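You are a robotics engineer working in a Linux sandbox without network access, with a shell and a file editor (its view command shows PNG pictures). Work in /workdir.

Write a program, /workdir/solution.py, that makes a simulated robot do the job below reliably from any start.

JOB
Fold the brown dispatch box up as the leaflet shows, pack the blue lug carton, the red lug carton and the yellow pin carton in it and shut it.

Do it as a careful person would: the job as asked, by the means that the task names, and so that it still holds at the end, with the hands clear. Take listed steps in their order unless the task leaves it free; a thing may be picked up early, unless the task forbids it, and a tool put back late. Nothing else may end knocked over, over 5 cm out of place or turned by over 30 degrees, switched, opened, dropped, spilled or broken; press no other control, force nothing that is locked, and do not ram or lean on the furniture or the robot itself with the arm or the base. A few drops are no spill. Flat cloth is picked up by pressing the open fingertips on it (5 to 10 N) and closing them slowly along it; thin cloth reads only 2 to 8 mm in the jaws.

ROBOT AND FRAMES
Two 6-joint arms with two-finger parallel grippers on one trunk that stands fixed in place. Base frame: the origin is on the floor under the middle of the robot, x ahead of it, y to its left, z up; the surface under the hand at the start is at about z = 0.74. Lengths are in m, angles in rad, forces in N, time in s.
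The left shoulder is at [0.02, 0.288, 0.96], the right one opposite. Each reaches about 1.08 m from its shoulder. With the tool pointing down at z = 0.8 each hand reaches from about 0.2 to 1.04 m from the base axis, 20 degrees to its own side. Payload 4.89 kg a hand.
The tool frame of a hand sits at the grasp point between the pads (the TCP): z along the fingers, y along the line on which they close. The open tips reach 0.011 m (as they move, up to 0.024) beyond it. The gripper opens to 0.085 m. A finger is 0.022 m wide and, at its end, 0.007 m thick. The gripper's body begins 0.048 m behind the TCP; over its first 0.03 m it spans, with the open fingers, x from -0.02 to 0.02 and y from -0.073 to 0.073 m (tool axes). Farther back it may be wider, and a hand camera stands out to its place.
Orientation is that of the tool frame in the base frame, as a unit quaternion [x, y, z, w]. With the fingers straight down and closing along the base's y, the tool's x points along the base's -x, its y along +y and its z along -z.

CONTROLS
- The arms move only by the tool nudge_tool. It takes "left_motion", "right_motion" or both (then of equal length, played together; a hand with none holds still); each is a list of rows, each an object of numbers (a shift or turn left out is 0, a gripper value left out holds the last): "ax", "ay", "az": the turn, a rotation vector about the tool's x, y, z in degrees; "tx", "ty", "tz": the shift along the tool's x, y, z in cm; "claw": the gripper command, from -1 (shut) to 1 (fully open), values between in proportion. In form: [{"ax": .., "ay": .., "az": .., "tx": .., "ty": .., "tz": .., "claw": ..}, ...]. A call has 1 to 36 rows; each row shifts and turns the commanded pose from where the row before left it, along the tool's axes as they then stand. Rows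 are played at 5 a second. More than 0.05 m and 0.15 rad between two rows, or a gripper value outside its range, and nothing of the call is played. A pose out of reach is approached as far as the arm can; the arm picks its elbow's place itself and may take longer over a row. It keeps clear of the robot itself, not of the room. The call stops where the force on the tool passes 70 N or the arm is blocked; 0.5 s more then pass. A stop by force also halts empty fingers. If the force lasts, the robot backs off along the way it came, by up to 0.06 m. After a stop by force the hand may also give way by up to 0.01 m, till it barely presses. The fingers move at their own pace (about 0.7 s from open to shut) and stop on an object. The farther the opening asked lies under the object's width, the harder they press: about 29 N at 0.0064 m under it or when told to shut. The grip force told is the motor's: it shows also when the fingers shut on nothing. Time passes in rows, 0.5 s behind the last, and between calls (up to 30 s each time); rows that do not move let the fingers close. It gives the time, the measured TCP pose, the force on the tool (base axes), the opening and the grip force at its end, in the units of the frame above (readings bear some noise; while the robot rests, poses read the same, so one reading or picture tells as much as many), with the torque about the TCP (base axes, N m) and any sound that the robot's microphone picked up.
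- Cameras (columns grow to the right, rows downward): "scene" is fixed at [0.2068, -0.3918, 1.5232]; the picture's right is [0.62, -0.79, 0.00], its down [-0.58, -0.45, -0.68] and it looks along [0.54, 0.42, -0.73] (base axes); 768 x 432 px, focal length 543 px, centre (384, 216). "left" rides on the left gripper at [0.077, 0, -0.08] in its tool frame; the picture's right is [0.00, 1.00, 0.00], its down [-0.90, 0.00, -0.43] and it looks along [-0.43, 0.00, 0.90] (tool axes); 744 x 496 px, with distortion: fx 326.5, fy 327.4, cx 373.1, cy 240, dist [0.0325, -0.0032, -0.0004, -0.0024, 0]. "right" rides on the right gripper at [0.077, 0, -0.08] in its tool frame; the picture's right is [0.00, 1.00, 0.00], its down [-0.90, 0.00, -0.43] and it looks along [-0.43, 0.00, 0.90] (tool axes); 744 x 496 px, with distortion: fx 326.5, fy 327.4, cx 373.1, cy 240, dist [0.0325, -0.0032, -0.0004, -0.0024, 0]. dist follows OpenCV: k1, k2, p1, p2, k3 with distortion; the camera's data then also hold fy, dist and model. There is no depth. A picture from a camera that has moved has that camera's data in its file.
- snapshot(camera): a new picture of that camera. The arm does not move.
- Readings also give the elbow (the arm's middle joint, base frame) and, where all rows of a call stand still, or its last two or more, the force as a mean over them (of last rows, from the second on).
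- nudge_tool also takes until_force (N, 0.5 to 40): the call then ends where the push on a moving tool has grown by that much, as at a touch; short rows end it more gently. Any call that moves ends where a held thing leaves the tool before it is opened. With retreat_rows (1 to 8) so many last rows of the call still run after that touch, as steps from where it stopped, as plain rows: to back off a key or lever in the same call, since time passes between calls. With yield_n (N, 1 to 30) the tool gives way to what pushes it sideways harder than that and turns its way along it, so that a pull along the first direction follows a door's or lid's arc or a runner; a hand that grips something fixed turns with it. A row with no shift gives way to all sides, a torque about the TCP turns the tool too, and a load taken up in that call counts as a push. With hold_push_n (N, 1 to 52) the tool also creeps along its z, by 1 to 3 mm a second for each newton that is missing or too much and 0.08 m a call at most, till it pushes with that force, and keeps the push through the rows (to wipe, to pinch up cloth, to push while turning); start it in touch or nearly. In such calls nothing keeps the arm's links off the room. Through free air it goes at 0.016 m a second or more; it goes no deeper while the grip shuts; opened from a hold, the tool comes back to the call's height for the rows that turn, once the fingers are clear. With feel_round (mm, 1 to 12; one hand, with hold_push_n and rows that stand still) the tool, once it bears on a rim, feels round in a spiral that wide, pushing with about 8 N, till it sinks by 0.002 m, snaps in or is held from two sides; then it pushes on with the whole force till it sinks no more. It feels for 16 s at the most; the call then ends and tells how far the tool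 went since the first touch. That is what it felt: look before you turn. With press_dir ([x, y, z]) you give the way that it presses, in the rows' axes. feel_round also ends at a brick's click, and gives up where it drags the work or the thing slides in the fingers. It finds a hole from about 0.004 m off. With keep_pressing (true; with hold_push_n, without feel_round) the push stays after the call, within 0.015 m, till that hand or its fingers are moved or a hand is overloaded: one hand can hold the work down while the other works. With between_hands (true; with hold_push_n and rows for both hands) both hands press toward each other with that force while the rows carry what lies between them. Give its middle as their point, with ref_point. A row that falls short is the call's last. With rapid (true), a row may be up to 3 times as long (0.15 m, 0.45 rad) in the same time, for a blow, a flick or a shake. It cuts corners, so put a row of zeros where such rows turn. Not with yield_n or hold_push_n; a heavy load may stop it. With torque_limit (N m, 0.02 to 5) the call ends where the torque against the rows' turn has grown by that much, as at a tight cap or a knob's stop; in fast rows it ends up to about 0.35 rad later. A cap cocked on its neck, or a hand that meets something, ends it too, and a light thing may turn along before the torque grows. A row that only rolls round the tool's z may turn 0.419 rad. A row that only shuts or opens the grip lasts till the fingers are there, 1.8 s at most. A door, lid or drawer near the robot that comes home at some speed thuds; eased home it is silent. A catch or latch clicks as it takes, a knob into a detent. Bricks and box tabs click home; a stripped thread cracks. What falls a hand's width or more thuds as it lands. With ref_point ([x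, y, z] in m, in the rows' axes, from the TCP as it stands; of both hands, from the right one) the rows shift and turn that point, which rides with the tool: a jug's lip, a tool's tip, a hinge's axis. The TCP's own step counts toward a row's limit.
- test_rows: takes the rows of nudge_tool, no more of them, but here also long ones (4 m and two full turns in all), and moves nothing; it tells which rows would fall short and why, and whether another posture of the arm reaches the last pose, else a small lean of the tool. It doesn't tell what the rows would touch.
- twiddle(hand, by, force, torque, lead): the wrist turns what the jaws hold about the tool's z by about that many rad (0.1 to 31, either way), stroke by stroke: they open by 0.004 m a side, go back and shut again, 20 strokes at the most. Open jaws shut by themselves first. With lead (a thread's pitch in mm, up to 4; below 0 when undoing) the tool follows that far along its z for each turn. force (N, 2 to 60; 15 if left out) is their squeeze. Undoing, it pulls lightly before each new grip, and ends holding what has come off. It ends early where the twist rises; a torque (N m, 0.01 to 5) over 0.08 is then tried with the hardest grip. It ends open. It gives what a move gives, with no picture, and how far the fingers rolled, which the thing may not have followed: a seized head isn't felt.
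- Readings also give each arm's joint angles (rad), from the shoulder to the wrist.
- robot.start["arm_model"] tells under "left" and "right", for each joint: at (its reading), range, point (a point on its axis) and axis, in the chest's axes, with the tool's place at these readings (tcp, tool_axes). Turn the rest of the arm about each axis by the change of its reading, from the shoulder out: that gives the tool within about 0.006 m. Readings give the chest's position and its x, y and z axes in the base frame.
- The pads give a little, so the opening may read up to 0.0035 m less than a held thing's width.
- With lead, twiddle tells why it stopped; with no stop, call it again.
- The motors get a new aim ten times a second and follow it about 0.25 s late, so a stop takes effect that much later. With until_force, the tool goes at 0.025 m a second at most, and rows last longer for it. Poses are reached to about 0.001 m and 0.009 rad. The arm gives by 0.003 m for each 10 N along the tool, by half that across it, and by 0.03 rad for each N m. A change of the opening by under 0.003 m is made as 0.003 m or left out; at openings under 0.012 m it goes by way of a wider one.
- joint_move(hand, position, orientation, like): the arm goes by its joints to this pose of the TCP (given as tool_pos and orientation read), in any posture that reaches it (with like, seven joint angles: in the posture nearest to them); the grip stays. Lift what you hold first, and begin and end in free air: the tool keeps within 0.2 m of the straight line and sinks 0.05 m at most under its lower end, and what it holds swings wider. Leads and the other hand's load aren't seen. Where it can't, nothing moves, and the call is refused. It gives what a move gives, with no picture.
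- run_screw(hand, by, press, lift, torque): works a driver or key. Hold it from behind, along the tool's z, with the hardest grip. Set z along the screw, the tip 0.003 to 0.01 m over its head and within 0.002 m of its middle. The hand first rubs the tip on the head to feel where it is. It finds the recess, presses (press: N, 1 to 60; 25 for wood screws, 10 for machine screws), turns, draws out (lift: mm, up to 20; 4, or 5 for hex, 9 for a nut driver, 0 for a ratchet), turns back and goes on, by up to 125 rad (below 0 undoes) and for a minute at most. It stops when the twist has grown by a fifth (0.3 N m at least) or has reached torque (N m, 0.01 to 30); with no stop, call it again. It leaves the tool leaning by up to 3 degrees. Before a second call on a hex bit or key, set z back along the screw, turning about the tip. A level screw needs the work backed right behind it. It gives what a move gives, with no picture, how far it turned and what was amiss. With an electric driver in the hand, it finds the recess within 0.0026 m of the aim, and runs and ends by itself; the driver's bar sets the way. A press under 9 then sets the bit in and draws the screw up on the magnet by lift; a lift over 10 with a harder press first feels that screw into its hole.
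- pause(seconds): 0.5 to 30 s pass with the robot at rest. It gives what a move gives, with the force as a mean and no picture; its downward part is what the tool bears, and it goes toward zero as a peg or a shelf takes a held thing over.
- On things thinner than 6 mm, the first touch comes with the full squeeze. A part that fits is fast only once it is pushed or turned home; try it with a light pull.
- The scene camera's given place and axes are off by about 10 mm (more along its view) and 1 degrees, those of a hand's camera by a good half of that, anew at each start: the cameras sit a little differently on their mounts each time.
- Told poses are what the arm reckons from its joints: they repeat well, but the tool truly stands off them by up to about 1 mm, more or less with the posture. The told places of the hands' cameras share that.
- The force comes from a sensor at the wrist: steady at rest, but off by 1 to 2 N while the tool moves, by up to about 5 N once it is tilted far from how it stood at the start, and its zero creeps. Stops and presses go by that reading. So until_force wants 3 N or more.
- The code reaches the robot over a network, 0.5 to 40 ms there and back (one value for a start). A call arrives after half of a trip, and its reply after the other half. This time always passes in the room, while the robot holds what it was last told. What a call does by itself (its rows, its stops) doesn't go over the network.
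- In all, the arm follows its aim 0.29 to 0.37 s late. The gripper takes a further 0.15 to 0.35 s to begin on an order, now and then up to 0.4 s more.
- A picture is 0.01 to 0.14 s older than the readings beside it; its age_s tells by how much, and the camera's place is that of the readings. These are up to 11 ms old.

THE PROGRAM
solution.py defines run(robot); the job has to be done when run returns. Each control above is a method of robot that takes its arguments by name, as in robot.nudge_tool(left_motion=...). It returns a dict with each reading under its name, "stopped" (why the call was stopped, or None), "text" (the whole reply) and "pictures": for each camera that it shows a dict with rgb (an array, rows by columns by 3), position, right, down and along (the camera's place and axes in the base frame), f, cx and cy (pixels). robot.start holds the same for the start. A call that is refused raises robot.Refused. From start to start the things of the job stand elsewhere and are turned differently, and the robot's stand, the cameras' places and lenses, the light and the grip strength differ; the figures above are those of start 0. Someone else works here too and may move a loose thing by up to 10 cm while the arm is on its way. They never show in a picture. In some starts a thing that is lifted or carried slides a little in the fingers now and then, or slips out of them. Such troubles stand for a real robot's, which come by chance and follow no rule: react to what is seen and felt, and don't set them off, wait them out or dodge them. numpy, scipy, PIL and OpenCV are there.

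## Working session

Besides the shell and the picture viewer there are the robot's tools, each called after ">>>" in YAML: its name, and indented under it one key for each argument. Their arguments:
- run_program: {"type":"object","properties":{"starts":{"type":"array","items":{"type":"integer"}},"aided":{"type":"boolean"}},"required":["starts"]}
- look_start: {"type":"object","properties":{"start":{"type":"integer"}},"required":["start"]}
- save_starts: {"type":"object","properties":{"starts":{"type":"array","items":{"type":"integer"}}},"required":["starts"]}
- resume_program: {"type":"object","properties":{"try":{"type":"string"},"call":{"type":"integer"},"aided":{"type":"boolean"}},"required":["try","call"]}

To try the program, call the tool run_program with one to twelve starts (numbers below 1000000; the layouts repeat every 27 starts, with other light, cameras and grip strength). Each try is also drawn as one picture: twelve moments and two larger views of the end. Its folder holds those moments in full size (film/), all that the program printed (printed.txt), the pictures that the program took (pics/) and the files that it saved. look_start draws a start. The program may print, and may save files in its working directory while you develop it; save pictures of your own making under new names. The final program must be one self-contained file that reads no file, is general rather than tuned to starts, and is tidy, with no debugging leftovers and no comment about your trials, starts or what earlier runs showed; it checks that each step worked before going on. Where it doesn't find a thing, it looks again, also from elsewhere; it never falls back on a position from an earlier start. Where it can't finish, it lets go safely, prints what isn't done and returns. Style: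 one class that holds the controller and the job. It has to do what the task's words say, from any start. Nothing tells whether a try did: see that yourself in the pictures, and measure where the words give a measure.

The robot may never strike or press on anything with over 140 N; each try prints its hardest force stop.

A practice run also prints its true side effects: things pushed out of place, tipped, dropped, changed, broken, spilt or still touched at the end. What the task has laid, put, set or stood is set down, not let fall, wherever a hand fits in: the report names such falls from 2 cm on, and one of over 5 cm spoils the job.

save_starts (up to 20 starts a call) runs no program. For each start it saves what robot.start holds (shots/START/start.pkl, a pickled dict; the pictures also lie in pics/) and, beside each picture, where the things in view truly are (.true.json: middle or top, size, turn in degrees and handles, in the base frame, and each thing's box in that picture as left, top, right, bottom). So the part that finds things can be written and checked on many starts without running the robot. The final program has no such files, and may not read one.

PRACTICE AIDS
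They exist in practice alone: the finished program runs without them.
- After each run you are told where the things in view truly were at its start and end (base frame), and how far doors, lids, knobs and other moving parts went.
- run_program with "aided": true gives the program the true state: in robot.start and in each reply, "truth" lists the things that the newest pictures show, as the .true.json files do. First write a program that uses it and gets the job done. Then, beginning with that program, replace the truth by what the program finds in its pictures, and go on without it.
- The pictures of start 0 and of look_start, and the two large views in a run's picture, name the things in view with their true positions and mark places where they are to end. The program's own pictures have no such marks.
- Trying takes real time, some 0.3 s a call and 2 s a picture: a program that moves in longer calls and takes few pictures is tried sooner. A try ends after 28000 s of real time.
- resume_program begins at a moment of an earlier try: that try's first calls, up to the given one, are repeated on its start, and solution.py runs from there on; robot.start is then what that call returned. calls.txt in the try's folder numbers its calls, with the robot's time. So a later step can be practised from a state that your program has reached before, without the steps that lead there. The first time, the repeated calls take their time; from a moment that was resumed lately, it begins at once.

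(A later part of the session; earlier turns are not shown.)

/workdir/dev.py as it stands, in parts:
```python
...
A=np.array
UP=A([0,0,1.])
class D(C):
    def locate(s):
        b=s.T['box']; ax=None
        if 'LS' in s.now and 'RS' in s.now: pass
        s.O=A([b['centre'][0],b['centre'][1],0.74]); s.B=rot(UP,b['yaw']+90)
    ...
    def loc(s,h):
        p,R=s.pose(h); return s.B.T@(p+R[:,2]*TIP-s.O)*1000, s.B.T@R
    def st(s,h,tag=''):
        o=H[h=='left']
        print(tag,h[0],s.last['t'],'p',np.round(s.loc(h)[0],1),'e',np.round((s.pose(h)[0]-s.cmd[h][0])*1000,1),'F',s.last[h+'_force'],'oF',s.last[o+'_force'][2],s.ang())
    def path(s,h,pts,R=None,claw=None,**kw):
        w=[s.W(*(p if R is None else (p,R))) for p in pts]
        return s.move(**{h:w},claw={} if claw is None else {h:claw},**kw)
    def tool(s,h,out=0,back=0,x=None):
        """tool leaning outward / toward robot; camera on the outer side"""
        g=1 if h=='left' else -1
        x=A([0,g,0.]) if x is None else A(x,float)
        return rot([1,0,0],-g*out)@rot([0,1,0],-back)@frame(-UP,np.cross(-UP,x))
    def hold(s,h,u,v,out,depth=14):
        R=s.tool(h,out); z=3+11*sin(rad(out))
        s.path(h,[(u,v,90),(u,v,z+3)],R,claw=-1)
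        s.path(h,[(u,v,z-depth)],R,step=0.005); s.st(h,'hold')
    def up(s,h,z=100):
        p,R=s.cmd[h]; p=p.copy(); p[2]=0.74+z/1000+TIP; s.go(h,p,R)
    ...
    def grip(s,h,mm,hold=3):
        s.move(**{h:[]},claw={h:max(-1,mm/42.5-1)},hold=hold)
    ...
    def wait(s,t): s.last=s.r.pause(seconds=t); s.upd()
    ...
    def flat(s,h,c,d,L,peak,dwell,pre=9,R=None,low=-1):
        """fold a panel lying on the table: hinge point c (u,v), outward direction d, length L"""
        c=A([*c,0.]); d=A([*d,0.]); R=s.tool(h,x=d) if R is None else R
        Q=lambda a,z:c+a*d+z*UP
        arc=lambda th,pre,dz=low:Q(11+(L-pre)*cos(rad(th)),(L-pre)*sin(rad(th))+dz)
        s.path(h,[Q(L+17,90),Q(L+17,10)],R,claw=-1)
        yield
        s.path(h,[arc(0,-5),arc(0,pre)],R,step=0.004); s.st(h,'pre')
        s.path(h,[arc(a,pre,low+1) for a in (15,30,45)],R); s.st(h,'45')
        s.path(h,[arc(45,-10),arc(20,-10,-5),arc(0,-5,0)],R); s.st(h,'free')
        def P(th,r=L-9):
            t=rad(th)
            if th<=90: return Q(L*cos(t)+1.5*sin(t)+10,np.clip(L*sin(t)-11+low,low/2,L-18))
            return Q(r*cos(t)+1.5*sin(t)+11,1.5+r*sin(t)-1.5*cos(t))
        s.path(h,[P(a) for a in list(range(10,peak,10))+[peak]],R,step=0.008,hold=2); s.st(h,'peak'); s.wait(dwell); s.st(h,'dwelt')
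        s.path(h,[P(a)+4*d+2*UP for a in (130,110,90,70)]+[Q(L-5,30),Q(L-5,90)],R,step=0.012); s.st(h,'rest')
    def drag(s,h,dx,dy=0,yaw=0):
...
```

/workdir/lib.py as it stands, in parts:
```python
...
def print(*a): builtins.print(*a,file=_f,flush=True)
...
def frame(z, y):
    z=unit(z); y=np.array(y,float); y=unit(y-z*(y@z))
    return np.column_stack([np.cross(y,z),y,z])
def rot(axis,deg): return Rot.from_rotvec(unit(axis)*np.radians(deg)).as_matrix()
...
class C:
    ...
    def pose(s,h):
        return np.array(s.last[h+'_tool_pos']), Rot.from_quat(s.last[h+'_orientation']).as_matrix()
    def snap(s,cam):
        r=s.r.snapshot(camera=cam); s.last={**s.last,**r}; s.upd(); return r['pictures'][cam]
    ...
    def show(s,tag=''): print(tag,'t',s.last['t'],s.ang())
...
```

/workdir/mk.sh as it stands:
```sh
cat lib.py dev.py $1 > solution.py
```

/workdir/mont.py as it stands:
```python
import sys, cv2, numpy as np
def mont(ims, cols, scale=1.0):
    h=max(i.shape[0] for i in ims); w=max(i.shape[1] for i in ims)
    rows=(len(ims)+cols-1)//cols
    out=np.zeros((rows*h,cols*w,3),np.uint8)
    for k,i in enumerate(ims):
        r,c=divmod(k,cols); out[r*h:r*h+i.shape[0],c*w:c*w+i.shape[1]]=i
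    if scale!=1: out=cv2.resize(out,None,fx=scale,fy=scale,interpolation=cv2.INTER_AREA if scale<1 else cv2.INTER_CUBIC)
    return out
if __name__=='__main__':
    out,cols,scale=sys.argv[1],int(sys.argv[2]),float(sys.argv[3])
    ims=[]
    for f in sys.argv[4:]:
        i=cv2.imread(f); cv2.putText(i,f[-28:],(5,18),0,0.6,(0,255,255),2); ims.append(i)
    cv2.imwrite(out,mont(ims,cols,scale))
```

View /workdir/v/a.png

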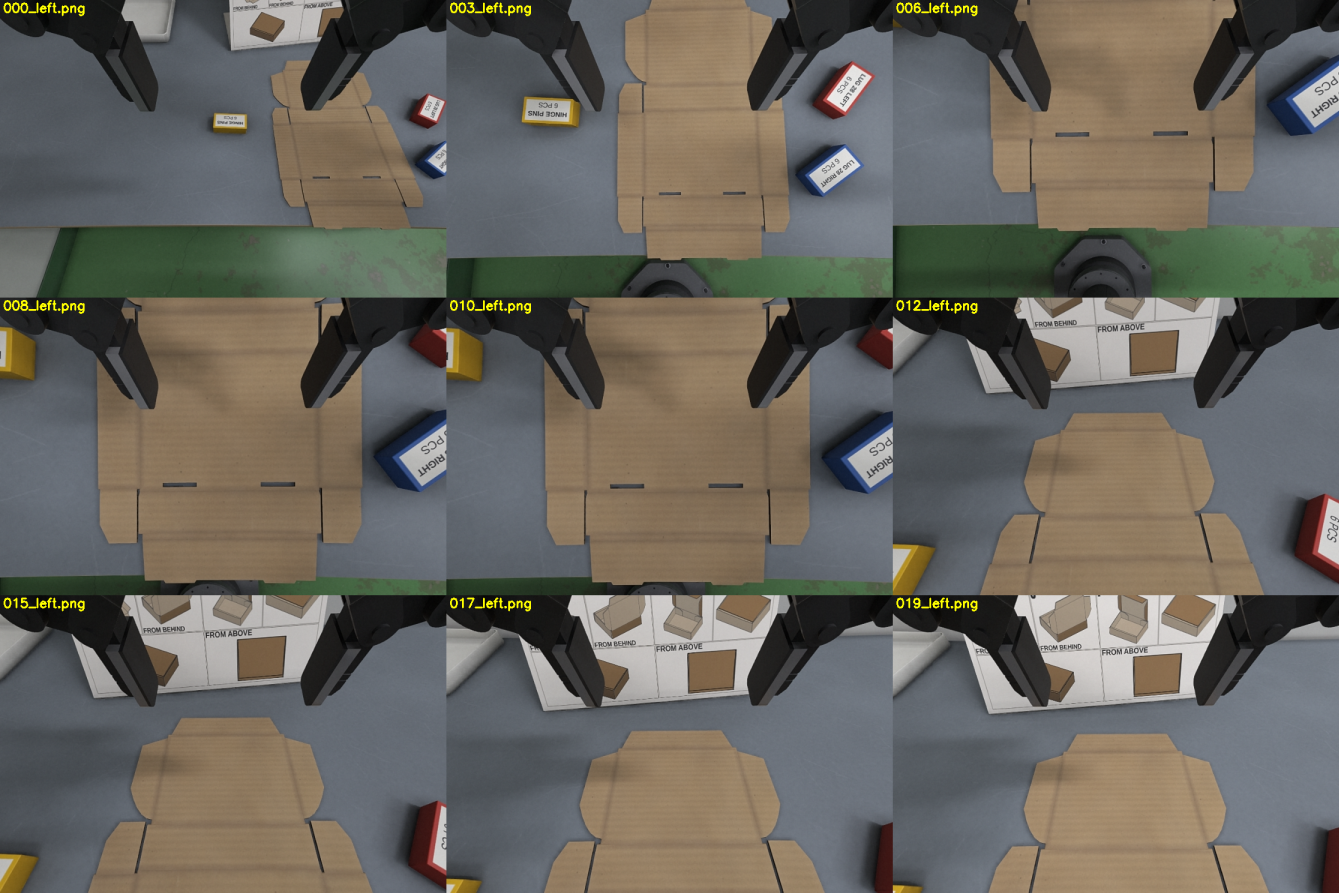

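```bash
cd /workdir; python3 - <<'F'
import cv2,glob
from mont import mont
a=cv2.imread('start0/pics/000_scene.png')
b=cv2.imread('shots/0/pics/000_scene.png')
c=b[0:200,460:740]
c=cv2.resize(c,None,fx=4.5,fy=4.5,interpolation=cv2.INTER_LANCZOS4)
cv2.imwrite('v/a.png',c)
F
```

```text
(no output)
```

View /workdir/v/a.png

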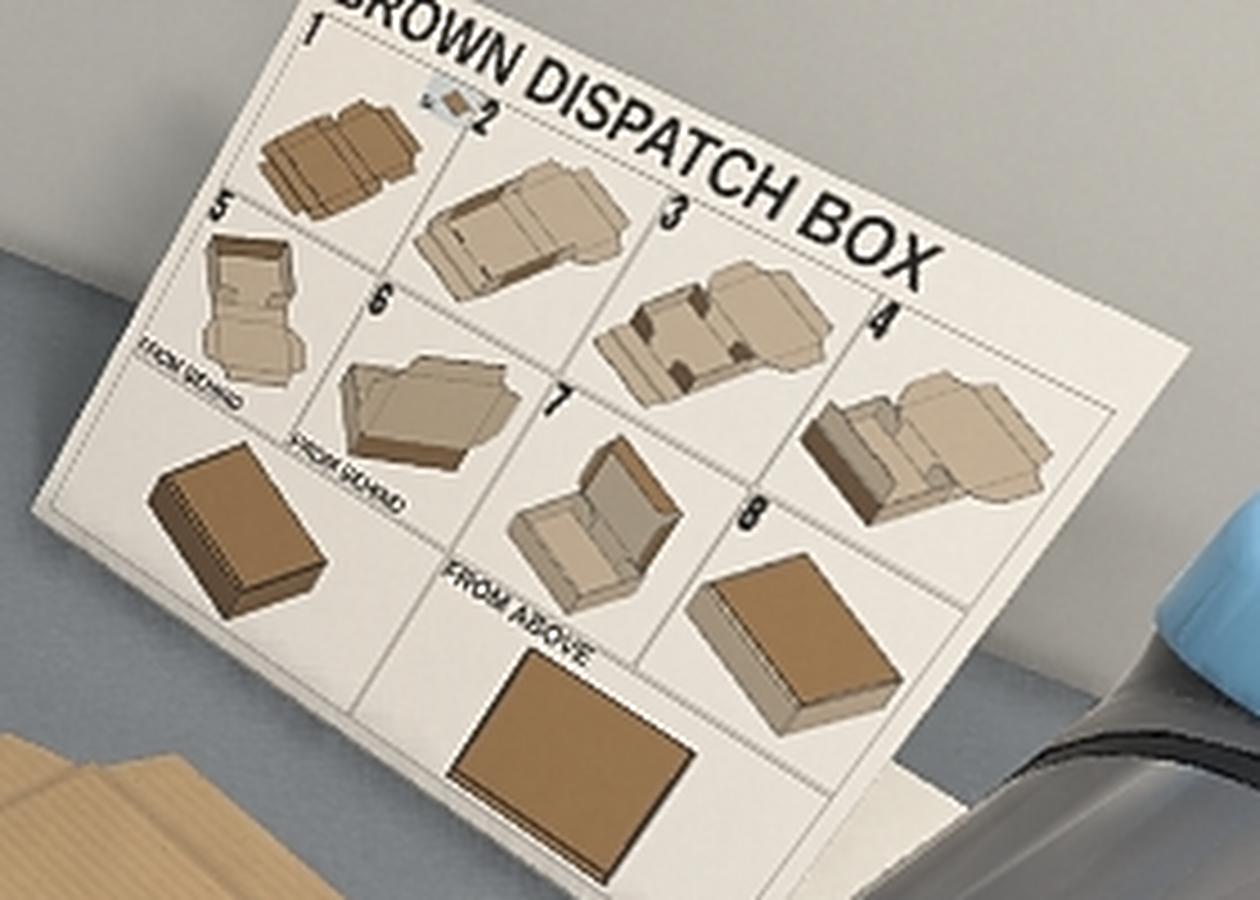

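```bash
cd /workdir; cat >> dev.py <<'F'
    def about(s,pose,c,deg):
        """turn a box-frame pose about the line along v through (u,z); positive lifts the front"""
        Q=rot([0,1,0],deg); c=A([c[0],0,c[1]],float)
        return (c+Q@(A(pose[0],float)-c),Q@pose[1])
    def bar(s,h,g,lam,r=126,out=45,dv=0):
        R=s.tool(h,out=out); t=rad(lam)
        return ((74+r*cos(t)+9*sin(t),g*(112+dv),1.5+r*sin(t)-26*cos(t)),R)
F
cat > e10.py <<'F'
def run(robot):
    c=D(robot); c.snap('right'); c.locate(); c.show()
    l,r='left','right'
    R=rot([0,1,0],-22)@frame(-UP,[0,1,0])
    G=((-15,96.5,22),R); back=lambda G,d:(A(G[0])-G[1][:,2]*d,G[1])
    c.path(l,[back(G,90),G],claw=30/42.5-1); c.grip(l,0); c.st(l,'pinch %.4f'%c.last['left_opening'])
    c.path(r,[((200,-190,110),c.tool(r,out=45))],claw=-1)
    c.path(l,[c.about(G,(-75,0),-a) for a in (5,10,14)],step=0.01); c.snap('scene'); c.st(l,'tilted')
    c.path(r,[((195,-150,50),c.tool(r,out=45)),((195,-140,30),c.tool(r,out=45)),((195,-112,30),c.tool(r,out=45)),c.bar(r,-1,24)]); c.st(r,'under')
    c.path(l,[c.about(G,(-75,0),-a) for a in (10,5,0)]+[(A(G[0])-3*UP,R)],step=0.005); c.st(l,'down')
    for a in (35,50,65,80,90,96):
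        c.path(r,[c.bar(r,-1,a-6),c.bar(r,-1,a)],step=0.015); c.st(r,a)
    c.snap('scene'); c.wait(3)
    c.path(r,[c.bar(r,-1,a) for a in (85,70,55,40,30)]+[c.bar(r,-1,30,dv=50)],step=0.02); c.snap(r); c.st(r,'off')
    c.path(r,[((170,-200,150),c.tool(r,out=18))])
    c.path(l,[G]); O=c.O.copy()
    for a in (10,20,30,40,46):
        c.O=O+A([-0.085*min(a/30,1),0,0]); c.path(l,[c.about((A(G[0])+UP*(1.5 if a<40 else 0),R),(74,0),a)],step=0.015); c.st(l,a)
    c.snap('scene'); c.snap(r); c.show(); print(c.O,c.now.get('LID'))
F
sh mk.sh e10.py
```

```text
(no output)
```

>>> resume_program:
  try: "021_start3"
  call: 151
  aided: true

```text
start 3: the program ran to its end; ended at 382 s after 27 calls; force stops 0; side effects: dispatch left side is still touched; picture: runs/028_start3/film.png
truly, at the start (base frame, m): brown dispatch box middle [0.712, -0.073, 0.741], turned -90.0 degrees; blue lug carton middle [0.682, -0.273, 0.752], turned 37.0 degrees; brown dispatch box inside top [0.713, -0.073, 0.743], turned -90.0 degrees; red lug carton middle [0.811, -0.304, 0.752], turned 52.0 degrees; yellow pin carton middle [0.78, 0.176, 0.752], turned -3.0 degrees; brown dispatch box right front ear middle [0.613, -0.193, 0.741], turned to -0.0 degrees (shut 90.0, open 0.0); brown dispatch box right side middle [0.713, -0.193, 0.741], turned to 0.0 degrees (shut 90.0, open 0.0); brown dispatch box left front ear middle [0.612, 0.045, 0.741], turned to -0.0 degrees (shut 90.0, open 0.0); brown dispatch box right back ear middle [0.809, -0.192, 0.741], turned to 0.0 degrees (shut 90.0, open 0.0); brown dispatch box left side middle [0.711, 0.046, 0.741], turned to 0.0 degrees (shut 90.0, open 0.0); brown dispatch box front wall middle [0.615, -0.074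, 0.741], turned to -0.0 degrees (shut 90.0, open 0.0); brown dispatch box wall top middle [0.589, -0.074, 0.741], turned to -0.0 degrees (shut 90.0, open 0.0); brown dispatch box inner wall middle [0.564, -0.075, 0.741], turned to -0.0 degrees (shut 90.0, open 0.0); brown dispatch box left back ear middle [0.807, 0.046, 0.741], turned to 0.0 degrees (shut 90.0, open 0.0); brown dispatch box right lid wing middle [0.904, -0.181, 0.741], turned to 0.0 degrees (shut 90.0, open 0.0); brown dispatch box back wall middle [0.808, -0.073, 0.741], turned to -0.0 degrees (shut 90.0, open 0.0)
truly, at the end (base frame, m): brown dispatch box middle [0.621, -0.071, 0.795], turned -89.0 degrees; blue lug carton middle [0.682, -0.273, 0.752], turned 37.0 degrees; brown dispatch box inside top [0.623, -0.071, 0.795], turned -89.0 degrees; red lug carton middle [0.811, -0.304, 0.752], turned 52.0 degrees; yellow pin carton middle [0.78, 0.176, 0.752], turned -3.0 degrees; brown dispatch box left side middle [0.635, 0.025, 0.81], turned to 91.4 degrees (shut 90.0, open 0.0); brown dispatch box left back ear middle [0.685, 0.0, 0.759], turned to 90.0 degrees (shut 90.0, open 0.0); brown dispatch box wall top middle [0.603, -0.07, 0.878], turned to 87.8 degrees (shut 90.0, open 0.0); brown dispatch box inner wall middle [0.59, -0.071, 0.86], turned to 91.3 degrees (shut 90.0, open 0.0); brown dispatch box front wall middle [0.585, -0.071, 0.864], turned to 89.4 degrees (shut 90.0, open 0.0); brown dispatch box back wall middle [0.695, -0.07, 0.743], turned to 45.8 degrees (shut 90.0, open 0.0); brown dispatch box left lid wing middle [0.788, 0.041, 0.742], turned to 0.2 degrees (shut 90.0, open 0.0); brown dispatch box right back ear middle [0.687, -0.141, 0.761], turned to 90.0 degrees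 (shut 90.0, open 0.0); brown dispatch box right side middle [0.639, -0.167, 0.812], turned to 90.8 degrees (shut 90.0, open 0.0); brown dispatch box right lid wing middle [0.792, -0.177, 0.744], turned to 1.5 degrees (shut 90.0, open 0.0); brown dispatch box lid middle [0.787, -0.068, 0.743], turned to -0.0 degrees (shut 90.0, open 0.0)
truly, parts that move: brown dispatch box right front ear turns from 90 (shut) to 0 (open) degrees: -0 at the start, -0 to -0 on the way, -0 at the end; brown dispatch box right side turns from 90 (shut) to 0 (open) degrees: 0 at the start, 0 to 90.9 on the way, 90.8 at the end; brown dispatch box left front ear turns from 90 (shut) to 0 (open) degrees: -0 at the start, -0 to -0 on the way, -0 at the end; brown dispatch box right back ear turns from 90 (shut) to 0 (open) degrees: 0 at the start, 0 to 90 on the way, 90 at the end; brown dispatch box left side turns from 90 (shut) to 0 (open) degrees: 0 at the start, 0 to 91.7 on the way, 91.4 at the end; brown dispatch box front wall turns from 90 (shut) to 0 (open) degrees: -0 at the start, -0 to 89.4 on the way, 89.4 at the end; brown dispatch box wall top turns from 90 (shut) to 0 (open) degrees: -0 at the start, -0 to 87.8 on the way, 87.8 at the end; brown dispatch box inner wall turns from 90 (shut) to 0 (open) degrees: -0 at the start, -0 to 91.3 on the way, 91.3 at the end
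```

```bash
cd /workdir; ./lg2; ./pv 3 0.6 -5
```

```text
/workdir/runs/028_start3
 t 345.7 
pinch 0.0029 l 352.5 p [-15.8  97.6  22.3] e [-0.7  1.   0.3] F [-0.8, 2.3, -0.3] oF 0.4 
tilted l 356.6 p [-23.   96.8  35.9] e [-0.8  0.2  0.1] F [0.2, 3.4, -3.7] oF 2.5 BW=-2 
under r 358.5 p [ 192.4 -110.4   30.1] e [-0.4  1.6  1.1] F [-0.5, -0.6, 1.3] oF -3.4 BW=-1 
down l 360.3 p [-15.3  97.2  22.5] e [-0.2  0.7  3.5] F [-1.3, 4.1, 6.2] oF -0.5 BW=17 LID=9 RW=5 
35 r 361.3 p [ 182.  -110.2   53.2] e [-0.4  1.8  0.7] F [0.6, -2.1, -1.0] oF 4.8 BW=28 LID=9 RW=5 
50 r 362.6 p [ 161.1 -111.1   82.2] e [-0.8  0.9  0.9] F [1.1, -2.3, -0.5] oF 5.3 BW=45 LID=9 RW=5 
65 r 363.8 p [ 134.9 -111.1  104.8] e [-0.4  0.9  0.1] F [1.7, -1.6, -0.2] oF 4.6 BW=60 LID=9 RW=4 
80 r 365.0 p [ 104.2 -111.5  122.1] e [-0.4  0.5  1. ] F [1.2, -0.6, 1.2] oF 4.0 BW=75 LID=9 RW=4 
90 r 366.2 p [  82.9 -111.1  128.6] e [-0.1  0.8  1.1] F [0.9, -1.0, 0.7] oF 6.3 BW=85 LID=9 RW=3 
96 r 367.2 p [  69.8 -111.2  130. ] e [0.  0.7 0.5] F [1.6, 0.5, 1.4] oF 4.7 BW=90 LID=8 RW=3 
off r 374.0 p [ 187.1 -160.4   42.8] e [-0.5  1.5  0.8] F [0.2, -0.2, 1.1] oF 3.9 BW=42 RW=2 
10 l 378.2 p [-11.4  97.6  38.9] e [-1.7  1.   0.3] F [0.0, 1.4, -2.3] oF 0.3 BW=41 RW=2 
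20 l 379.2 p [-2.6 97.4 53.1] e [-1.   0.8  0.6] F [0.1, 0.7, -1.4] oF -0.1 BW=40 RW=2 
30 l 380.3 p [ 7.6 97.5 65.5] e [-1.   0.8  0.7] F [0.0, 0.0, -0.9] oF 0.2 BW=39 RW=2 
40 l 381.3 p [18.6 97.4 74.7] e [-1.4  0.8  0.7] F [-0.6, -0.9, 0.5] oF 0.4 BW=40 RW=2 
46 l 382.1 p [26.8 97.2 80. ] e [-1.3  0.6  0.7] F [-1.9, -1.3, 1.3] oF 0.7 BW=46 RW=2 
 t 382.1 BW=46 RW=2 
[ 0.596 -0.072  0.74 ] {'name': 'brown dispatch box lid', 'centre': [0.787, -0.068, 0.743], 'moves': 'turns', 'axis': [0.02, -1.0, 0.01], 'pivot': [0.718, -0.07, 0.743], 'now': -0.0, 'shut_open': [90.
```

View /workdir/v/a.png

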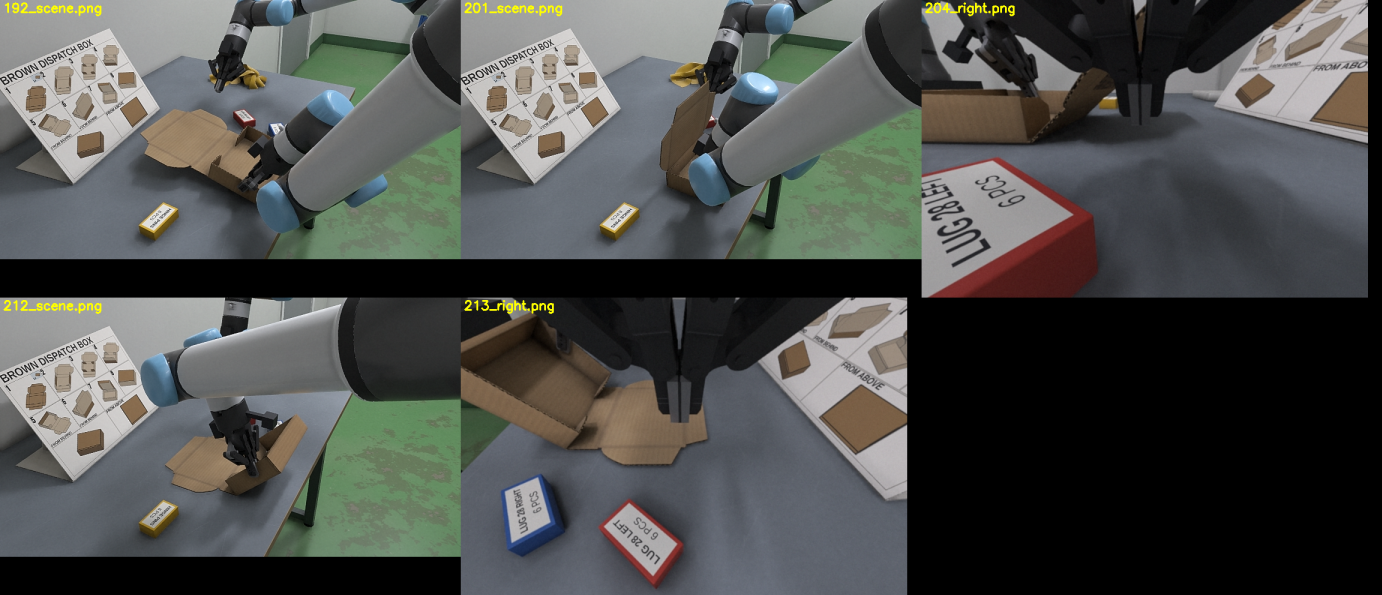

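```bash
cd /workdir; tail -5 runs/028_start3/calls.txt | cut -c1-150
```

```text
174 380.3 s nudge_tool
175 381.3 s nudge_tool
176 382.1 s nudge_tool
177 382.2 s snapshot
178 382.2 s snapshot
```

```bash
cd /workdir; cat >> dev.py <<'F'
    def lidframe(s):
        t=s.T['LID']; a=A(t['axis']); yaw=np.degrees(np.arctan2(a[0],-a[1])); yaw=s.T['box']['yaw']+90
        s.B=rot(UP,yaw); s.O=A([*t['pivot'][:2],0.74])-s.B[:,0]*0.119
F
cat > e10.py <<'F'
def run(robot):
    c=D(robot); c.snap('right'); c.lidframe(); c.show()
    l,r='left','right'
    G=c.loc(l); back=lambda G,d:(A(G[0])-G[1][:,2]*d,G[1])
    c.hold(r,190,-40,18,depth=17)
    c.grip(l,30); c.path(l,[back(G,70)]); c.st(l,'released')
    c.path(l,[((130,190,160),c.tool(l))],claw=-1)
    f=c.flat(l,(200,91),(0,1),38,152,12); next(f); next(f,0)
    c.up(r,100); c.path(r,[(200,-146,100)],c.tool(r))
    f=c.flat(r,(200,-91),(0,-1),38,152,12); next(f); c.hold(l,190,40,18,depth=17); next(f,0)
    c.up(l,90); c.hold(l,180,35,22,depth=17)
    f=c.flat(r,(255.5,-35),(1,0),38,92,0.5,R=c.tool(r,x=[-1,0,0]),low=-3); next(f); next(f,0)
    c.path(r,[((200,-200,150),c.tool(r,out=18))])
    c.up(l,130); c.snap(r); c.snap('scene'); c.show()
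    c.path(l,[((130,170,170),c.tool(l)),back(G,70),G],claw=30/42.5-1); c.grip(l,0); c.st(l,'pinch %.4f'%c.last['left_opening'])
    O=c.O.copy()
    for a in (6,16,26,36,46):
        c.O=O+A([0.04*min(a/36,1),0,0]); c.path(l,[c.about((A(G[0])+UP*(1.5 if a<40 else 0),G[1]),(74,0),-a)],step=0.015); c.st(l,a)
    c.grip(l,30); c.path(l,[back(c.loc(l),80)]); c.snap(r); c.snap('scene'); c.show(); print(c.O)
F
python3 - <<'F'
s=open('/workdir/dev.py').read()
s=s.replace("for a in (130,110,90,70)]+[Q(L-5,30)","for a in (130,110,90,70,50) if a<peak]+[Q(L+5,25),Q(L+5,30)").replace("Q(L-5,90)],R,step=0.012)","Q(L+5,90)],R,step=0.012)")
open('/workdir/dev.py','w').write(s)
F
sh mk.sh e10.py
```

```text
(no output)
```

>>> resume_program:
  try: "028_start3"
  call: 178
  aided: true

```text
start 3: the program ran to its end; ended at 496 s after 49 calls; force stops 0; side effects: none; picture: runs/029_start3/film.png
truly, at the start (base frame, m): brown dispatch box middle [0.712, -0.073, 0.741], turned -90.0 degrees; blue lug carton middle [0.682, -0.273, 0.752], turned 37.0 degrees; brown dispatch box inside top [0.713, -0.073, 0.743], turned -90.0 degrees; red lug carton middle [0.811, -0.304, 0.752], turned 52.0 degrees; yellow pin carton middle [0.78, 0.176, 0.752], turned -3.0 degrees; brown dispatch box right front ear middle [0.613, -0.193, 0.741], turned to -0.0 degrees (shut 90.0, open 0.0); brown dispatch box right side middle [0.713, -0.193, 0.741], turned to 0.0 degrees (shut 90.0, open 0.0); brown dispatch box left front ear middle [0.612, 0.045, 0.741], turned to -0.0 degrees (shut 90.0, open 0.0); brown dispatch box right back ear middle [0.809, -0.192, 0.741], turned to 0.0 degrees (shut 90.0, open 0.0); brown dispatch box left side middle [0.711,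 0.046, 0.741], turned to 0.0 degrees (shut 90.0, open 0.0); brown dispatch box front wall middle [0.615, -0.074, 0.741], turned to -0.0 degrees (shut 90.0, open 0.0); brown dispatch box wall top middle [0.589, -0.074, 0.741], turned to -0.0 degrees (shut 90.0, open 0.0); brown dispatch box inner wall middle [0.564, -0.075, 0.741], turned to -0.0 degrees (shut 90.0, open 0.0); brown dispatch box left back ear middle [0.807, 0.046, 0.741], turned to 0.0 degrees (shut 90.0, open 0.0); brown dispatch box right lid wing middle [0.904, -0.181, 0.741], turned to 0.0 degrees (shut 90.0, open 0.0); brown dispatch box back wall middle [0.808, -0.073, 0.741], turned to -0.0 degrees (shut 90.0, open 0.0)
truly, at the end (base frame, m): brown dispatch box middle [0.638, -0.072, 0.741], turned -90.0 degrees; blue lug carton middle [0.682, -0.273, 0.752], turned 37.0 degrees; brown dispatch box inside top [0.64, -0.072, 0.743], turned -90.0 degrees; red lug carton middle [0.811, -0.304, 0.752], turned 52.0 degrees; yellow pin carton middle [0.78, 0.176, 0.752], turned -3.0 degrees; brown dispatch box left side middle [0.637, 0.024, 0.764], turned to 91.2 degrees (shut 90.0, open 0.0); brown dispatch box wall top middle [0.567, -0.072, 0.787], turned to 87.8 degrees (shut 90.0, open 0.0); brown dispatch box inner wall middle [0.571, -0.072, 0.765], turned to 91.3 degrees (shut 90.0, open 0.0); brown dispatch box front wall middle [0.564, -0.072, 0.764], turned to 89.4 degrees (shut 90.0, open 0.0); brown dispatch box right lid wing middle [0.793, -0.163, 0.828], turned to 89.5 degrees (shut 90.0, open 0.0); brown dispatch box left back ear middle [0.708, 0.0, 0.763], turned to 90.0 degrees (shut 90.0, open 0.0); brown dispatch box back wall middle [0.73, -0.071, 0.756], turned to 38.9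 degrees (shut 90.0, open 0.0); brown dispatch box left lid wing middle [0.792, 0.021, 0.828], turned to 91.3 degrees (shut 90.0, open 0.0); brown dispatch box lid flap middle [0.855, -0.07, 0.875], turned to 49.0 degrees (shut 90.0, open 0.0); brown dispatch box right back ear middle [0.709, -0.142, 0.764], turned to 90.0 degrees (shut 90.0, open 0.0); brown dispatch box right side middle [0.639, -0.168, 0.764], turned to 90.8 degrees (shut 90.0, open 0.0)
truly, parts that move: brown dispatch box right front ear turns from 90 (shut) to 0 (open) degrees: -0 at the start, -0 to -0 on the way, -0 at the end; brown dispatch box right side turns from 90 (shut) to 0 (open) degrees: 0 at the start, 0 to 90.9 on the way, 90.8 at the end; brown dispatch box left front ear turns from 90 (shut) to 0 (open) degrees: -0 at the start, -0 to -0 on the way, -0 at the end; brown dispatch box right back ear turns from 90 (shut) to 0 (open) degrees: 0 at the start, 0 to 90 on the way, 90 at the end; brown dispatch box left side turns from 90 (shut) to 0 (open) degrees: 0 at the start, 0 to 91.7 on the way, 91.2 at the end; brown dispatch box front wall turns from 90 (shut) to 0 (open) degrees: -0 at the start, -0 to 89.4 on the way, 89.4 at the end; brown dispatch box wall top turns from 90 (shut) to 0 (open) degrees: -0 at the start, -0 to 87.8 on the way, 87.8 at the end; brown dispatch box inner wall turns from 90 (shut) to 0 (open) degrees: -0 at the start, -0 to 91.3 on the way, 91.3 at the end
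```

```bash
cd /workdir; ./lg2; ./pv 2 0.7 -4; tail -1 runs/029_start3/calls.txt
```

```text
/workdir/runs/029_start3
 t 382.2 BW=46 RW=2 
hold r 386.4 p [189.5 -40.5   5.5] e [-0.5 -0.6 16.1] F [-9.9, -1.3, 34.2] oF -0.5 BW=45 RW=2 
released l 390.1 p [ 54.1  95.7 142.9] e [ 0.2 -0.3 -1.1] F [-0.8, -1.2, 0.7] oF 34.2 BW=41 RW=2 
pre l 397.6 p [200.1 140.2   0.1] e [0.1 8.7 1.1] F [-4.4, 23.0, 7.0] oF 33.2 BW=41 RW=2 
45 l 398.8 p [201.2 130.   24.2] e [1.2 7.1 3.7] F [-1.3, 21.9, 10.0] oF 32.3 BW=41 LW=41 RW=2 
free l 400.0 p [199.2 144.7  -0.2] e [-0.7 -0.3 -0.2] F [-1.6, 2.1, 3.4] oF 33.3 BW=41 LW=16 RW=2 
peak l 404.5 p [199.7  77.7  15.8] e [-0.1  0.6 -0.6] F [-0.4, 3.7, 2.3] oF 33.2 BW=41 LW=152 RW=2 
dwelt l 417.0 p [199.7  77.6  15.6] e [-0.1  0.5 -0.8] F [-0.3, 3.2, 1.8] oF 33.0 BW=41 LW=153 RW=1 
rest l 420.6 p [199.8 133.   88.6] e [-0.  -1.  -1.4] F [-0.1, 0.9, -1.3] oF 33.0 BW=41 LW=91 RW=1 
hold l 429.2 p [189.2  39.4   5.5] e [-0.7 -0.6 16.2] F [-10.6, 4.2, 32.8] oF 0.4 BW=41 LW=91 RW=1 
pre r 431.2 p [ 199.  -141.3    0.1] e [-0.8 -9.8  1.1] F [-2.7, -22.8, 3.6] oF 32.8 BW=41 LW=91 RW=1 
45 r 432.4 p [ 200.1 -129.6   24.7] e [ 0.2 -6.7  4.2] F [-0.4, -14.2, 7.7] oF 33.0 BW=41 LW=91 RW=50 
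free r 433.7 p [ 199.3 -145.7    0.7] e [-0.7 -0.6  0.7] F [0.2, -1.1, 0.5] oF 33.0 BW=41 LW=91 RW=23 
peak r 438.1 p [199.4 -78.7  18.3] e [-0.6 -1.5  1.9] F [0.2, -3.4, 2.1] oF 32.8 BW=41 LW=91 RW=149 
dwelt r 450.6 p [199.4 -78.5  18.1] e [-0.6 -1.3  1.7] F [0.7, -2.8, 2.1] oF 32.5 BW=41 LW=91 RW=150 
rest r 454.3 p [ 199.3 -134.1   91. ] e [-0.7 -0.   1. ] F [0.6, -0.3, 0.0] oF 32.6 BW=41 LW=91 RW=90 
hold l 458.6 p [179.4  34.2   6.5] e [-0.5 -0.9 16.4] F [-10.2, 4.4, 33.6] oF -0.7 BW=41 LW=91 RW=90 
pre r 464.8 p [303.5 -37.8   0.3] e [ 7.3 -2.6  3.3] F [26.3, -1.4, 1.0] oF 34.5 BW=40 LW=91 RW=90 
45 r 466.1 p [292.6 -38.1  26.5] e [ 5.1 -2.9  8. ] F [18.0, -3.4, 12.0] oF 34.0 BW=40 FLAP=46 LW=91 RW=90 
free r 467.3 p [308.  -35.6   0.6] e [-1.5 -0.5  0.6] F [0.0, 0.0, 1.0] oF 33.8 BW=40 FLAP=18 LW=91 RW=90 
peak r 470.5 p [266.9 -35.2  30.3] e [-0.2 -0.2 -0.2] F [4.4, -0.3, 0.4] oF 34.4 BW=40 FLAP=92 LW=91 RW=90 
dwelt r 471.6 p [266.9 -35.2  30.3] e [-0.2 -0.2 -0.2] F [4.2, -0.2, 0.8] oF 34.5 BW=40 FLAP=92 LW=91 RW=90 
rest r 474.6 p [297.3 -35.1  90.2] e [-1.2 -0.   0.2] F [0.8, 0.0, -0.4] oF 33.4 BW=40 FLAP=49 LW=91 RW=90 
 t 480.5 BW=40 FLAP=49 LW=91 RW=90 
pinch 0.0029 l 487.5 p [25.8 96.7 79.5] e [ 0.1 -0.1 -0.5] F [-0.8, -1.3, 1.2] oF 1.3 BW=40 LW=91 RW=90 
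6 l 488.3 p [17.5 96.5 75.7] e [ 0.1 -0.3 -0.3] F [-0.7, -0.5, 0.6] oF 2.0 BW=39 LW=91 RW=90 
16 l 489.3 p [ 5.8 96.6 65.2] e [ 0.7 -0.2  0.3] F [-0.6, 0.6, 0.3] oF 1.9 BW=39 LW=91 RW=90 
26 l 490.4 p [-4.7 96.4 51.7] e [ 0.4 -0.5 -0.3] F [-0.5, 1.0, -0.1] oF 1.8 BW=39 LW=91 RW=90 
36 l 491.4 p [-12.5  96.6  37.6] e [ 0.5 -0.2  0.1] F [-0.9, 1.9, -0.6] oF 1.9 BW=39 LW=91 RW=90 
46 l 492.6 p [-14.2  96.   28.8] e [ 2.7 -0.6  7.9] F [7.2, 2.4, 14.3] oF 1.8 BW=39 LW=91 RW=90 
 t 495.9 BW=39 FLAP=49 LW=91 RW=90 
[ 0.639  -0.0721  0.74  ]
227 496.0 s snapshot
```

```bash
cd /workdir; cat >> dev.py <<'F'
    def corner(s,h,depth=9):
        g=1 if h=='left' else -1
        R=rot([1,0,0],-g*45)@frame(-UP,[0,1,0])
        s.path(h,[(-78,g*86,110),(-78,g*86,58)],R,claw=-1); s.path(h,[(-78,g*86,54-depth)],R,step=0.005); s.st(h,'hold')
    def close(s,h,lam=39,v=-25,phi0=58,phi1=101,b1=25,b2=12,ss=22):
        R=s.tool(h,x=[-1,0,0]); E=lambda a:A([cos(rad(a)),0,sin(rad(a))]); V=A([0,v,0.]); X=A([11,0,0.])
        C_=lambda a:A([74,v,1.5])+183*E(a)+1.5*E(a-90)+X-16*UP
        s.path(h,[(200,v,220),C_(lam)+[15,0,90],C_(lam)+[15,0,0],C_(lam)+[-3,0,0]],R,claw=-1)
        for a in (50,60,75,90,100):
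            s.path(h,[C_(a-6),C_(a)],R,step=0.015); s.st(h,a)
        Hh=A([75.5,v,46.5])
        L=lambda b,r:Hh+r*E(180-b)+1.5*E(90-b)
        for b,r in ((65,118),(55,115),(45,115),(35,120),(b1,128),(b1,138)):
            s.path(h,[L(b,r)+X],R,step=0.01); s.st(h,(b,r))
        Fl=lambda b,phi,d:Hh+136.5*E(180-b)+d*E(180-b+phi)+1.5*E(90-b+phi)-X
        s.path(h,[L(b1,138)-X],R,step=0.01); s.st(h,'ridge')
        for b,phi,d in ((b1,phi0,10),(b1,phi0,ss),(b1,70,ss),(b1,85,ss),(b1-2,phi1,ss),(19,phi1,ss),(15,phi1,ss),(b2,phi1,ss)):
            s.path(h,[Fl(b,phi,d)],R,step=0.006); s.st(h,(b,phi,d))
        s.snap(h)
        s.path(h,[Fl(b2,phi1,ss)+[-14,0,2],Fl(b2,phi1,ss)+[-14,0,45]],R,step=0.01); s.st(h,'let go')
F
cat > e10.py <<'F'
def run(robot):
    c=D(robot); c.snap('right'); c.locate(); c.show()
    l,r='left','right'
    c.corner(l); c.close(r); c.snap('scene')
    c.path(l,[(-90,100,80),(-100,200,130)],c.loc(l)[1]); c.wait(5); c.st(r,'free')
    R=c.tool(r,x=[-1,0,0])
    c.path(r,[(-40,0,100),(-40,0,75)],R)
    for z in (65,55,48,44,41): c.path(r,[(-40,0,z)],R,step=0.005); c.st(r,z)
    c.up(r,150); c.st(r,'off'); c.path(r,[(-40,-150,160)],R); c.snap(r)
    for k in range(4): c.wait(30); c.snap(r); c.show(); print([c.now[n]['now'] for n in ('BW','LID','FLAP') if n in c.now])
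F
sh mk.sh e10.py
```

```text
(no output)
```

>>> resume_program:
  try: "029_start3"
  call: 227
  aided: true

```text
start 3: the program ran to its end; ended at 670 s after 46 calls; force stops 0; side effects: none; picture: runs/030_start3/film.png
truly, at the start (base frame, m): brown dispatch box middle [0.712, -0.073, 0.741], turned -90.0 degrees; blue lug carton middle [0.682, -0.273, 0.752], turned 37.0 degrees; brown dispatch box inside top [0.713, -0.073, 0.743], turned -90.0 degrees; red lug carton middle [0.811, -0.304, 0.752], turned 52.0 degrees; yellow pin carton middle [0.78, 0.176, 0.752], turned -3.0 degrees; brown dispatch box right front ear middle [0.613, -0.193, 0.741], turned to -0.0 degrees (shut 90.0, open 0.0); brown dispatch box right side middle [0.713, -0.193, 0.741], turned to 0.0 degrees (shut 90.0, open 0.0); brown dispatch box left front ear middle [0.612, 0.045, 0.741], turned to -0.0 degrees (shut 90.0, open 0.0); brown dispatch box right back ear middle [0.809, -0.192, 0.741], turned to 0.0 degrees (shut 90.0, open 0.0); brown dispatch box left side middle [0.711, 0.046, 0.741], turned to 0.0 degrees (shut 90.0, open 0.0); brown dispatch box front wall middle [0.615, -0.074, 0.741], turned to -0.0 degrees (shut 90.0, open 0.0); brown dispatch box wall top middle [0.589, -0.074, 0.741], turned to -0.0 degrees (shut 90.0, open 0.0); brown dispatch box inner wall middle [0.564, -0.075, 0.741], turned to -0.0 degrees (shut 90.0, open 0.0); brown dispatch box left back ear middle [0.807, 0.046, 0.741], turned to 0.0 degrees (shut 90.0, open 0.0); brown dispatch box right lid wing middle [0.904, -0.181, 0.741], turned to 0.0 degrees (shut 90.0, open 0.0); brown dispatch box back wall middle [0.808, -0.073, 0.741], turned to -0.0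 degrees (shut 90.0, open 0.0)
truly, at the end (base frame, m): brown dispatch box middle [0.638, -0.072, 0.741], turned -90.0 degrees; blue lug carton middle [0.682, -0.273, 0.752], turned 37.0 degrees; brown dispatch box inside top [0.64, -0.072, 0.743], turned -90.0 degrees; red lug carton middle [0.811, -0.304, 0.752], turned 52.0 degrees; yellow pin carton middle [0.78, 0.176, 0.752], turned -3.0 degrees; brown dispatch box right lid wing middle [0.726, -0.163, 0.846], turned to 88.7 degrees (shut 90.0, open 0.0); brown dispatch box right side middle [0.639, -0.168, 0.764], turned to 90.8 degrees (shut 90.0, open 0.0); brown dispatch box left side middle [0.637, 0.024, 0.764], turned to 91.2 degrees (shut 90.0, open 0.0); brown dispatch box lid flap middle [0.728, -0.071, 0.924], turned to 49.9 degrees (shut 90.0, open 0.0); brown dispatch box wall top middle [0.567, -0.072, 0.787], turned to 88.4 degrees (shut 90.0, open 0.0); brown dispatch box right back ear middle [0.71, -0.142, 0.764], turned to 89.2 degrees (shut 90.0, open 0.0); brown dispatch box inner wall middle [0.571, -0.072, 0.765], turned to 90.7 degrees (shut 90.0, open 0.0); brown dispatch box front wall middle [0.564, -0.072, 0.764], turned to 89.3 degrees (shut 90.0, open 0.0); brown dispatch box lid middle [0.742, -0.071, 0.844], turned to 43.1 degrees (shut 90.0, open 0.0); brown dispatch box left lid wing middle [0.725, 0.021, 0.846], turned to 90.1 degrees (shut 90.0, open 0.0); brown dispatch box left back ear middle [0.709, 0.0, 0.763], turned to 89.3 degrees (shut 90.0, open 0.0)
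truly, parts that move: brown dispatch box right front ear turns from 90 (shut) to 0 (open) degrees: -0 at the start, -0 to -0 on the way, -0 at the end; brown dispatch box right side turns from 90 (shut) to 0 (open) degrees: 0 at the start, 0 to 90.8 on the way, 90.8 at the end; brown dispatch box left front ear turns from 90 (shut) to 0 (open) degrees: -0 at the start, -0 to -0 on the way, -0 at the end; brown dispatch box right back ear turns from 90 (shut) to 0 (open) degrees: 0 at the start, 0 to 90 on the way, 89.2 at the end; brown dispatch box left side turns from 90 (shut) to 0 (open) degrees: 0 at the start, 0 to 91.4 on the way, 91.2 at the end; brown dispatch box front wall turns from 90 (shut) to 0 (open) degrees: -0 at the start, -0 to 90.5 on the way, 89.3 at the end; brown dispatch box wall top turns from 90 (shut) to 0 (open) degrees: -0 at the start, -0 to 88.4 on the way, 88.4 at the end; brown dispatch box inner wall turns from 90 (shut) to 0 (open) degrees: -0 at the start, -0 to 91.3 on the way, 90.7 at the end
```

```bash
cd /workdir; ./lg2; ./pv 3 0.6 -6; tail -1 runs/030_start3/calls.txt
```

```text
/workdir/runs/030_start3
 t 496.0 BW=39 FLAP=49 LW=91 RW=90 
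hold l 499.9 p [-76.7  85.7  50.3] e [ 1.2 -0.1  5.2] F [-1.1, 1.6, 12.7] oF 2.0 BW=39 FLAP=49 RW=90 
50 r 506.6 p [202.5 -25.5 125.8] e [-1.3 -0.5  1.1] F [-0.2, -0.9, 0.3] oF 13.0 BW=50 FLAP=49 LW=91 RW=90 
60 r 507.8 p [176.1 -25.  143.5] e [-1.7  0.   0.3] F [0.3, -0.6, 0.7] oF 12.7 BW=59 FLAP=49 LID=2 LW=91 RW=90 
75 r 509.3 p [132.6 -25.7 162.3] e [-1.2 -0.7  0.4] F [0.9, -0.7, -0.3] oF 12.8 BW=73 FLAP=49 LID=4 LW=91 RW=90 
90 r 510.7 p [ 85.1 -26.2 169.7] e [-1.4 -1.2  1.2] F [0.5, -0.2, 0.8] oF 12.9 BW=86 FLAP=49 LID=6 LW=91 RW=90 
100 r 511.9 p [ 52.6 -26.1 166.9] e [-2.1 -1.1  0.9] F [1.8, -0.1, 1.1] oF 12.8 BW=91 FLAP=49 LID=14 LW=91 RW=90 
(65, 118) r 513.2 p [ 36.7 -26.1 155.8] e [-1.3 -1.1  1.7] F [1.2, -0.4, 1.5] oF 12.9 BW=91 FLAP=49 LID=24 LW=91 RW=90 
(55, 115) r 514.4 p [ 20.1 -26.6 142.5] e [-1.7 -1.6  0.9] F [1.3, 0.1, 1.5] oF 13.0 BW=91 FLAP=49 LID=34 LW=91 RW=90 
(45, 115) r 515.6 p [  4.3 -26.8 129.9] e [-1.9 -1.8  1. ] F [2.2, 0.6, 1.2] oF 13.1 BW=91 FLAP=49 LID=44 LW=91 RW=90 
(35, 120) r 516.9 p [-13.  -26.2 117.6] e [-2.1 -1.2  1. ] F [1.4, -0.6, 0.9] oF 13.0 BW=91 FLAP=49 LID=54 LW=91 RW=90 
(25, 128) r 518.1 p [-30.6 -26.4 103.3] e [-1.7 -1.4  1.3] F [1.2, -0.6, 1.3] oF 13.0 BW=91 FLAP=49 LID=64 LW=91 RW=90 
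(25, 138) r 518.9 p [-40.2 -26.5 107. ] e [-2.3 -1.5  0.8] F [1.0, -0.7, 0.6] oF 12.4 BW=90 FLAP=49 LID=64 LW=91 RW=90 
ridge r 520.2 p [-61.4 -26.7 107.2] e [-1.5 -1.7  1. ] F [0.9, 0.6, 1.3] oF 12.8 BW=90 FLAP=49 LID=64 LW=91 RW=90 
(25, 58, 10) r 521.2 p [-70.5 -27.  101.1] e [-2.1 -2.   1.1] F [0.5, 0.0, 1.3] oF 12.9 BW=90 FLAP=49 LID=65 LW=91 RW=90 
(25, 58, 22) r 522.2 p [-80.3 -26.9  94.5] e [-1.8 -1.9  1. ] F [0.3, 0.1, 0.9] oF 12.9 BW=90 FLAP=49 LID=66 LW=91 RW=90 
(25, 70, 22) r 523.0 p [-77.6 -26.9  91.1] e [-1.8 -1.9  1.4] F [-0.7, -1.0, 1.7] oF 13.2 FLAP=52 LID=72 LW=91 RW=90 
(25, 85, 22) r 523.9 p [-74.  -26.6  86.9] e [-2.4 -1.6  1. ] F [-3.6, -1.8, 3.1] oF 13.0 FLAP=66 LID=74 LW=91 RW=90 
(23, 101, 22) r 524.9 p [-69.9 -26.7  79.9] e [-2.6 -1.7  1.3] F [-5.1, 1.3, 3.5] oF 12.7 FLAP=87 LID=75 LW=91 RW=89 
(19, 101, 22) r 526.0 p [-72.1 -26.7  71. ] e [-2.9 -1.7  1.6] F [-4.9, 1.5, 3.1] oF 12.9 FLAP=88 LID=78 LW=90 RW=89 
(15, 101, 22) r 527.0 p [-73.7 -26.4  64. ] e [-3.2 -1.4  4. ] F [-5.9, -0.1, 7.7] oF 12.6 FLAP=86 LID=79 LW=90 RW=89 
(12, 101, 22) r 528.0 p [-74.2 -26.7  55. ] e [-3.2 -1.7  2.1] F [-3.4, 0.7, 4.8] oF 12.7 FLAP=90 LID=80 LW=90 RW=89 
let go r 530.1 p [-87.1 -26.9  98.7] e [-2.2 -1.9  0.8] F [0.3, -0.2, -0.2] oF 12.9 BW=86 FLAP=88 LID=80 LW=90 RW=89 
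free r 537.5 p [-86.8 -26.8  98.5] e [-1.9 -1.8  0.6] F [0.1, -0.3, 0.1] oF -0.2 BW=47 FLAP=50 LID=43 RW=89 
65 r 540.6 p [-42.4  -2.4  66.6] e [-2.4 -2.4  1.6] F [0.2, -0.4, 1.3] oF -0.7 BW=47 LID=43 LW=90 RW=89 
55 r 541.6 p [-42.1  -2.2  56.4] e [-2.1 -2.2  1.4] F [0.4, -0.5, 0.6] oF -0.9 BW=47 LID=43 LW=90 RW=89 
48 r 542.7 p [-42.   -2.1  49.1] e [-2.  -2.1  1.1] F [0.2, -0.4, 1.0] oF -0.6 BW=47 LID=43 LW=90 RW=89 
44 r 543.5 p [-42.2  -2.1  45.5] e [-2.2 -2.1  1.5] F [-0.1, -0.4, 1.0] oF -0.6 BW=47 LID=43 LW=90 RW=89 
41 r 544.3 p [-42.1  -2.1  42.3] e [-2.1 -2.1  1.3] F [-0.1, -0.1, 0.9] oF -0.6 BW=47 LID=43 LW=90 RW=89 
off r 545.8 p [-42.2  -2.4 151.5] e [-2.2 -2.4  1.5] F [0.1, -0.5, -0.1] oF -0.6 FLAP=50 LID=43 LW=90 RW=89 
 t 578.2 FLAP=50 LID=43 LW=90 RW=89 
[43.1, 49.9]
 t 608.8 FLAP=50 LID=43 LW=90 RW=89 
[43.1, 49.9]
 t 639.3 FLAP=50 LID=43 LW=90 RW=89 
[43.1, 49.9]
 t 669.9 FLAP=50 LID=43 LW=90 RW=89 
[43.1, 49.9]
273 669.9 s snapshot
```

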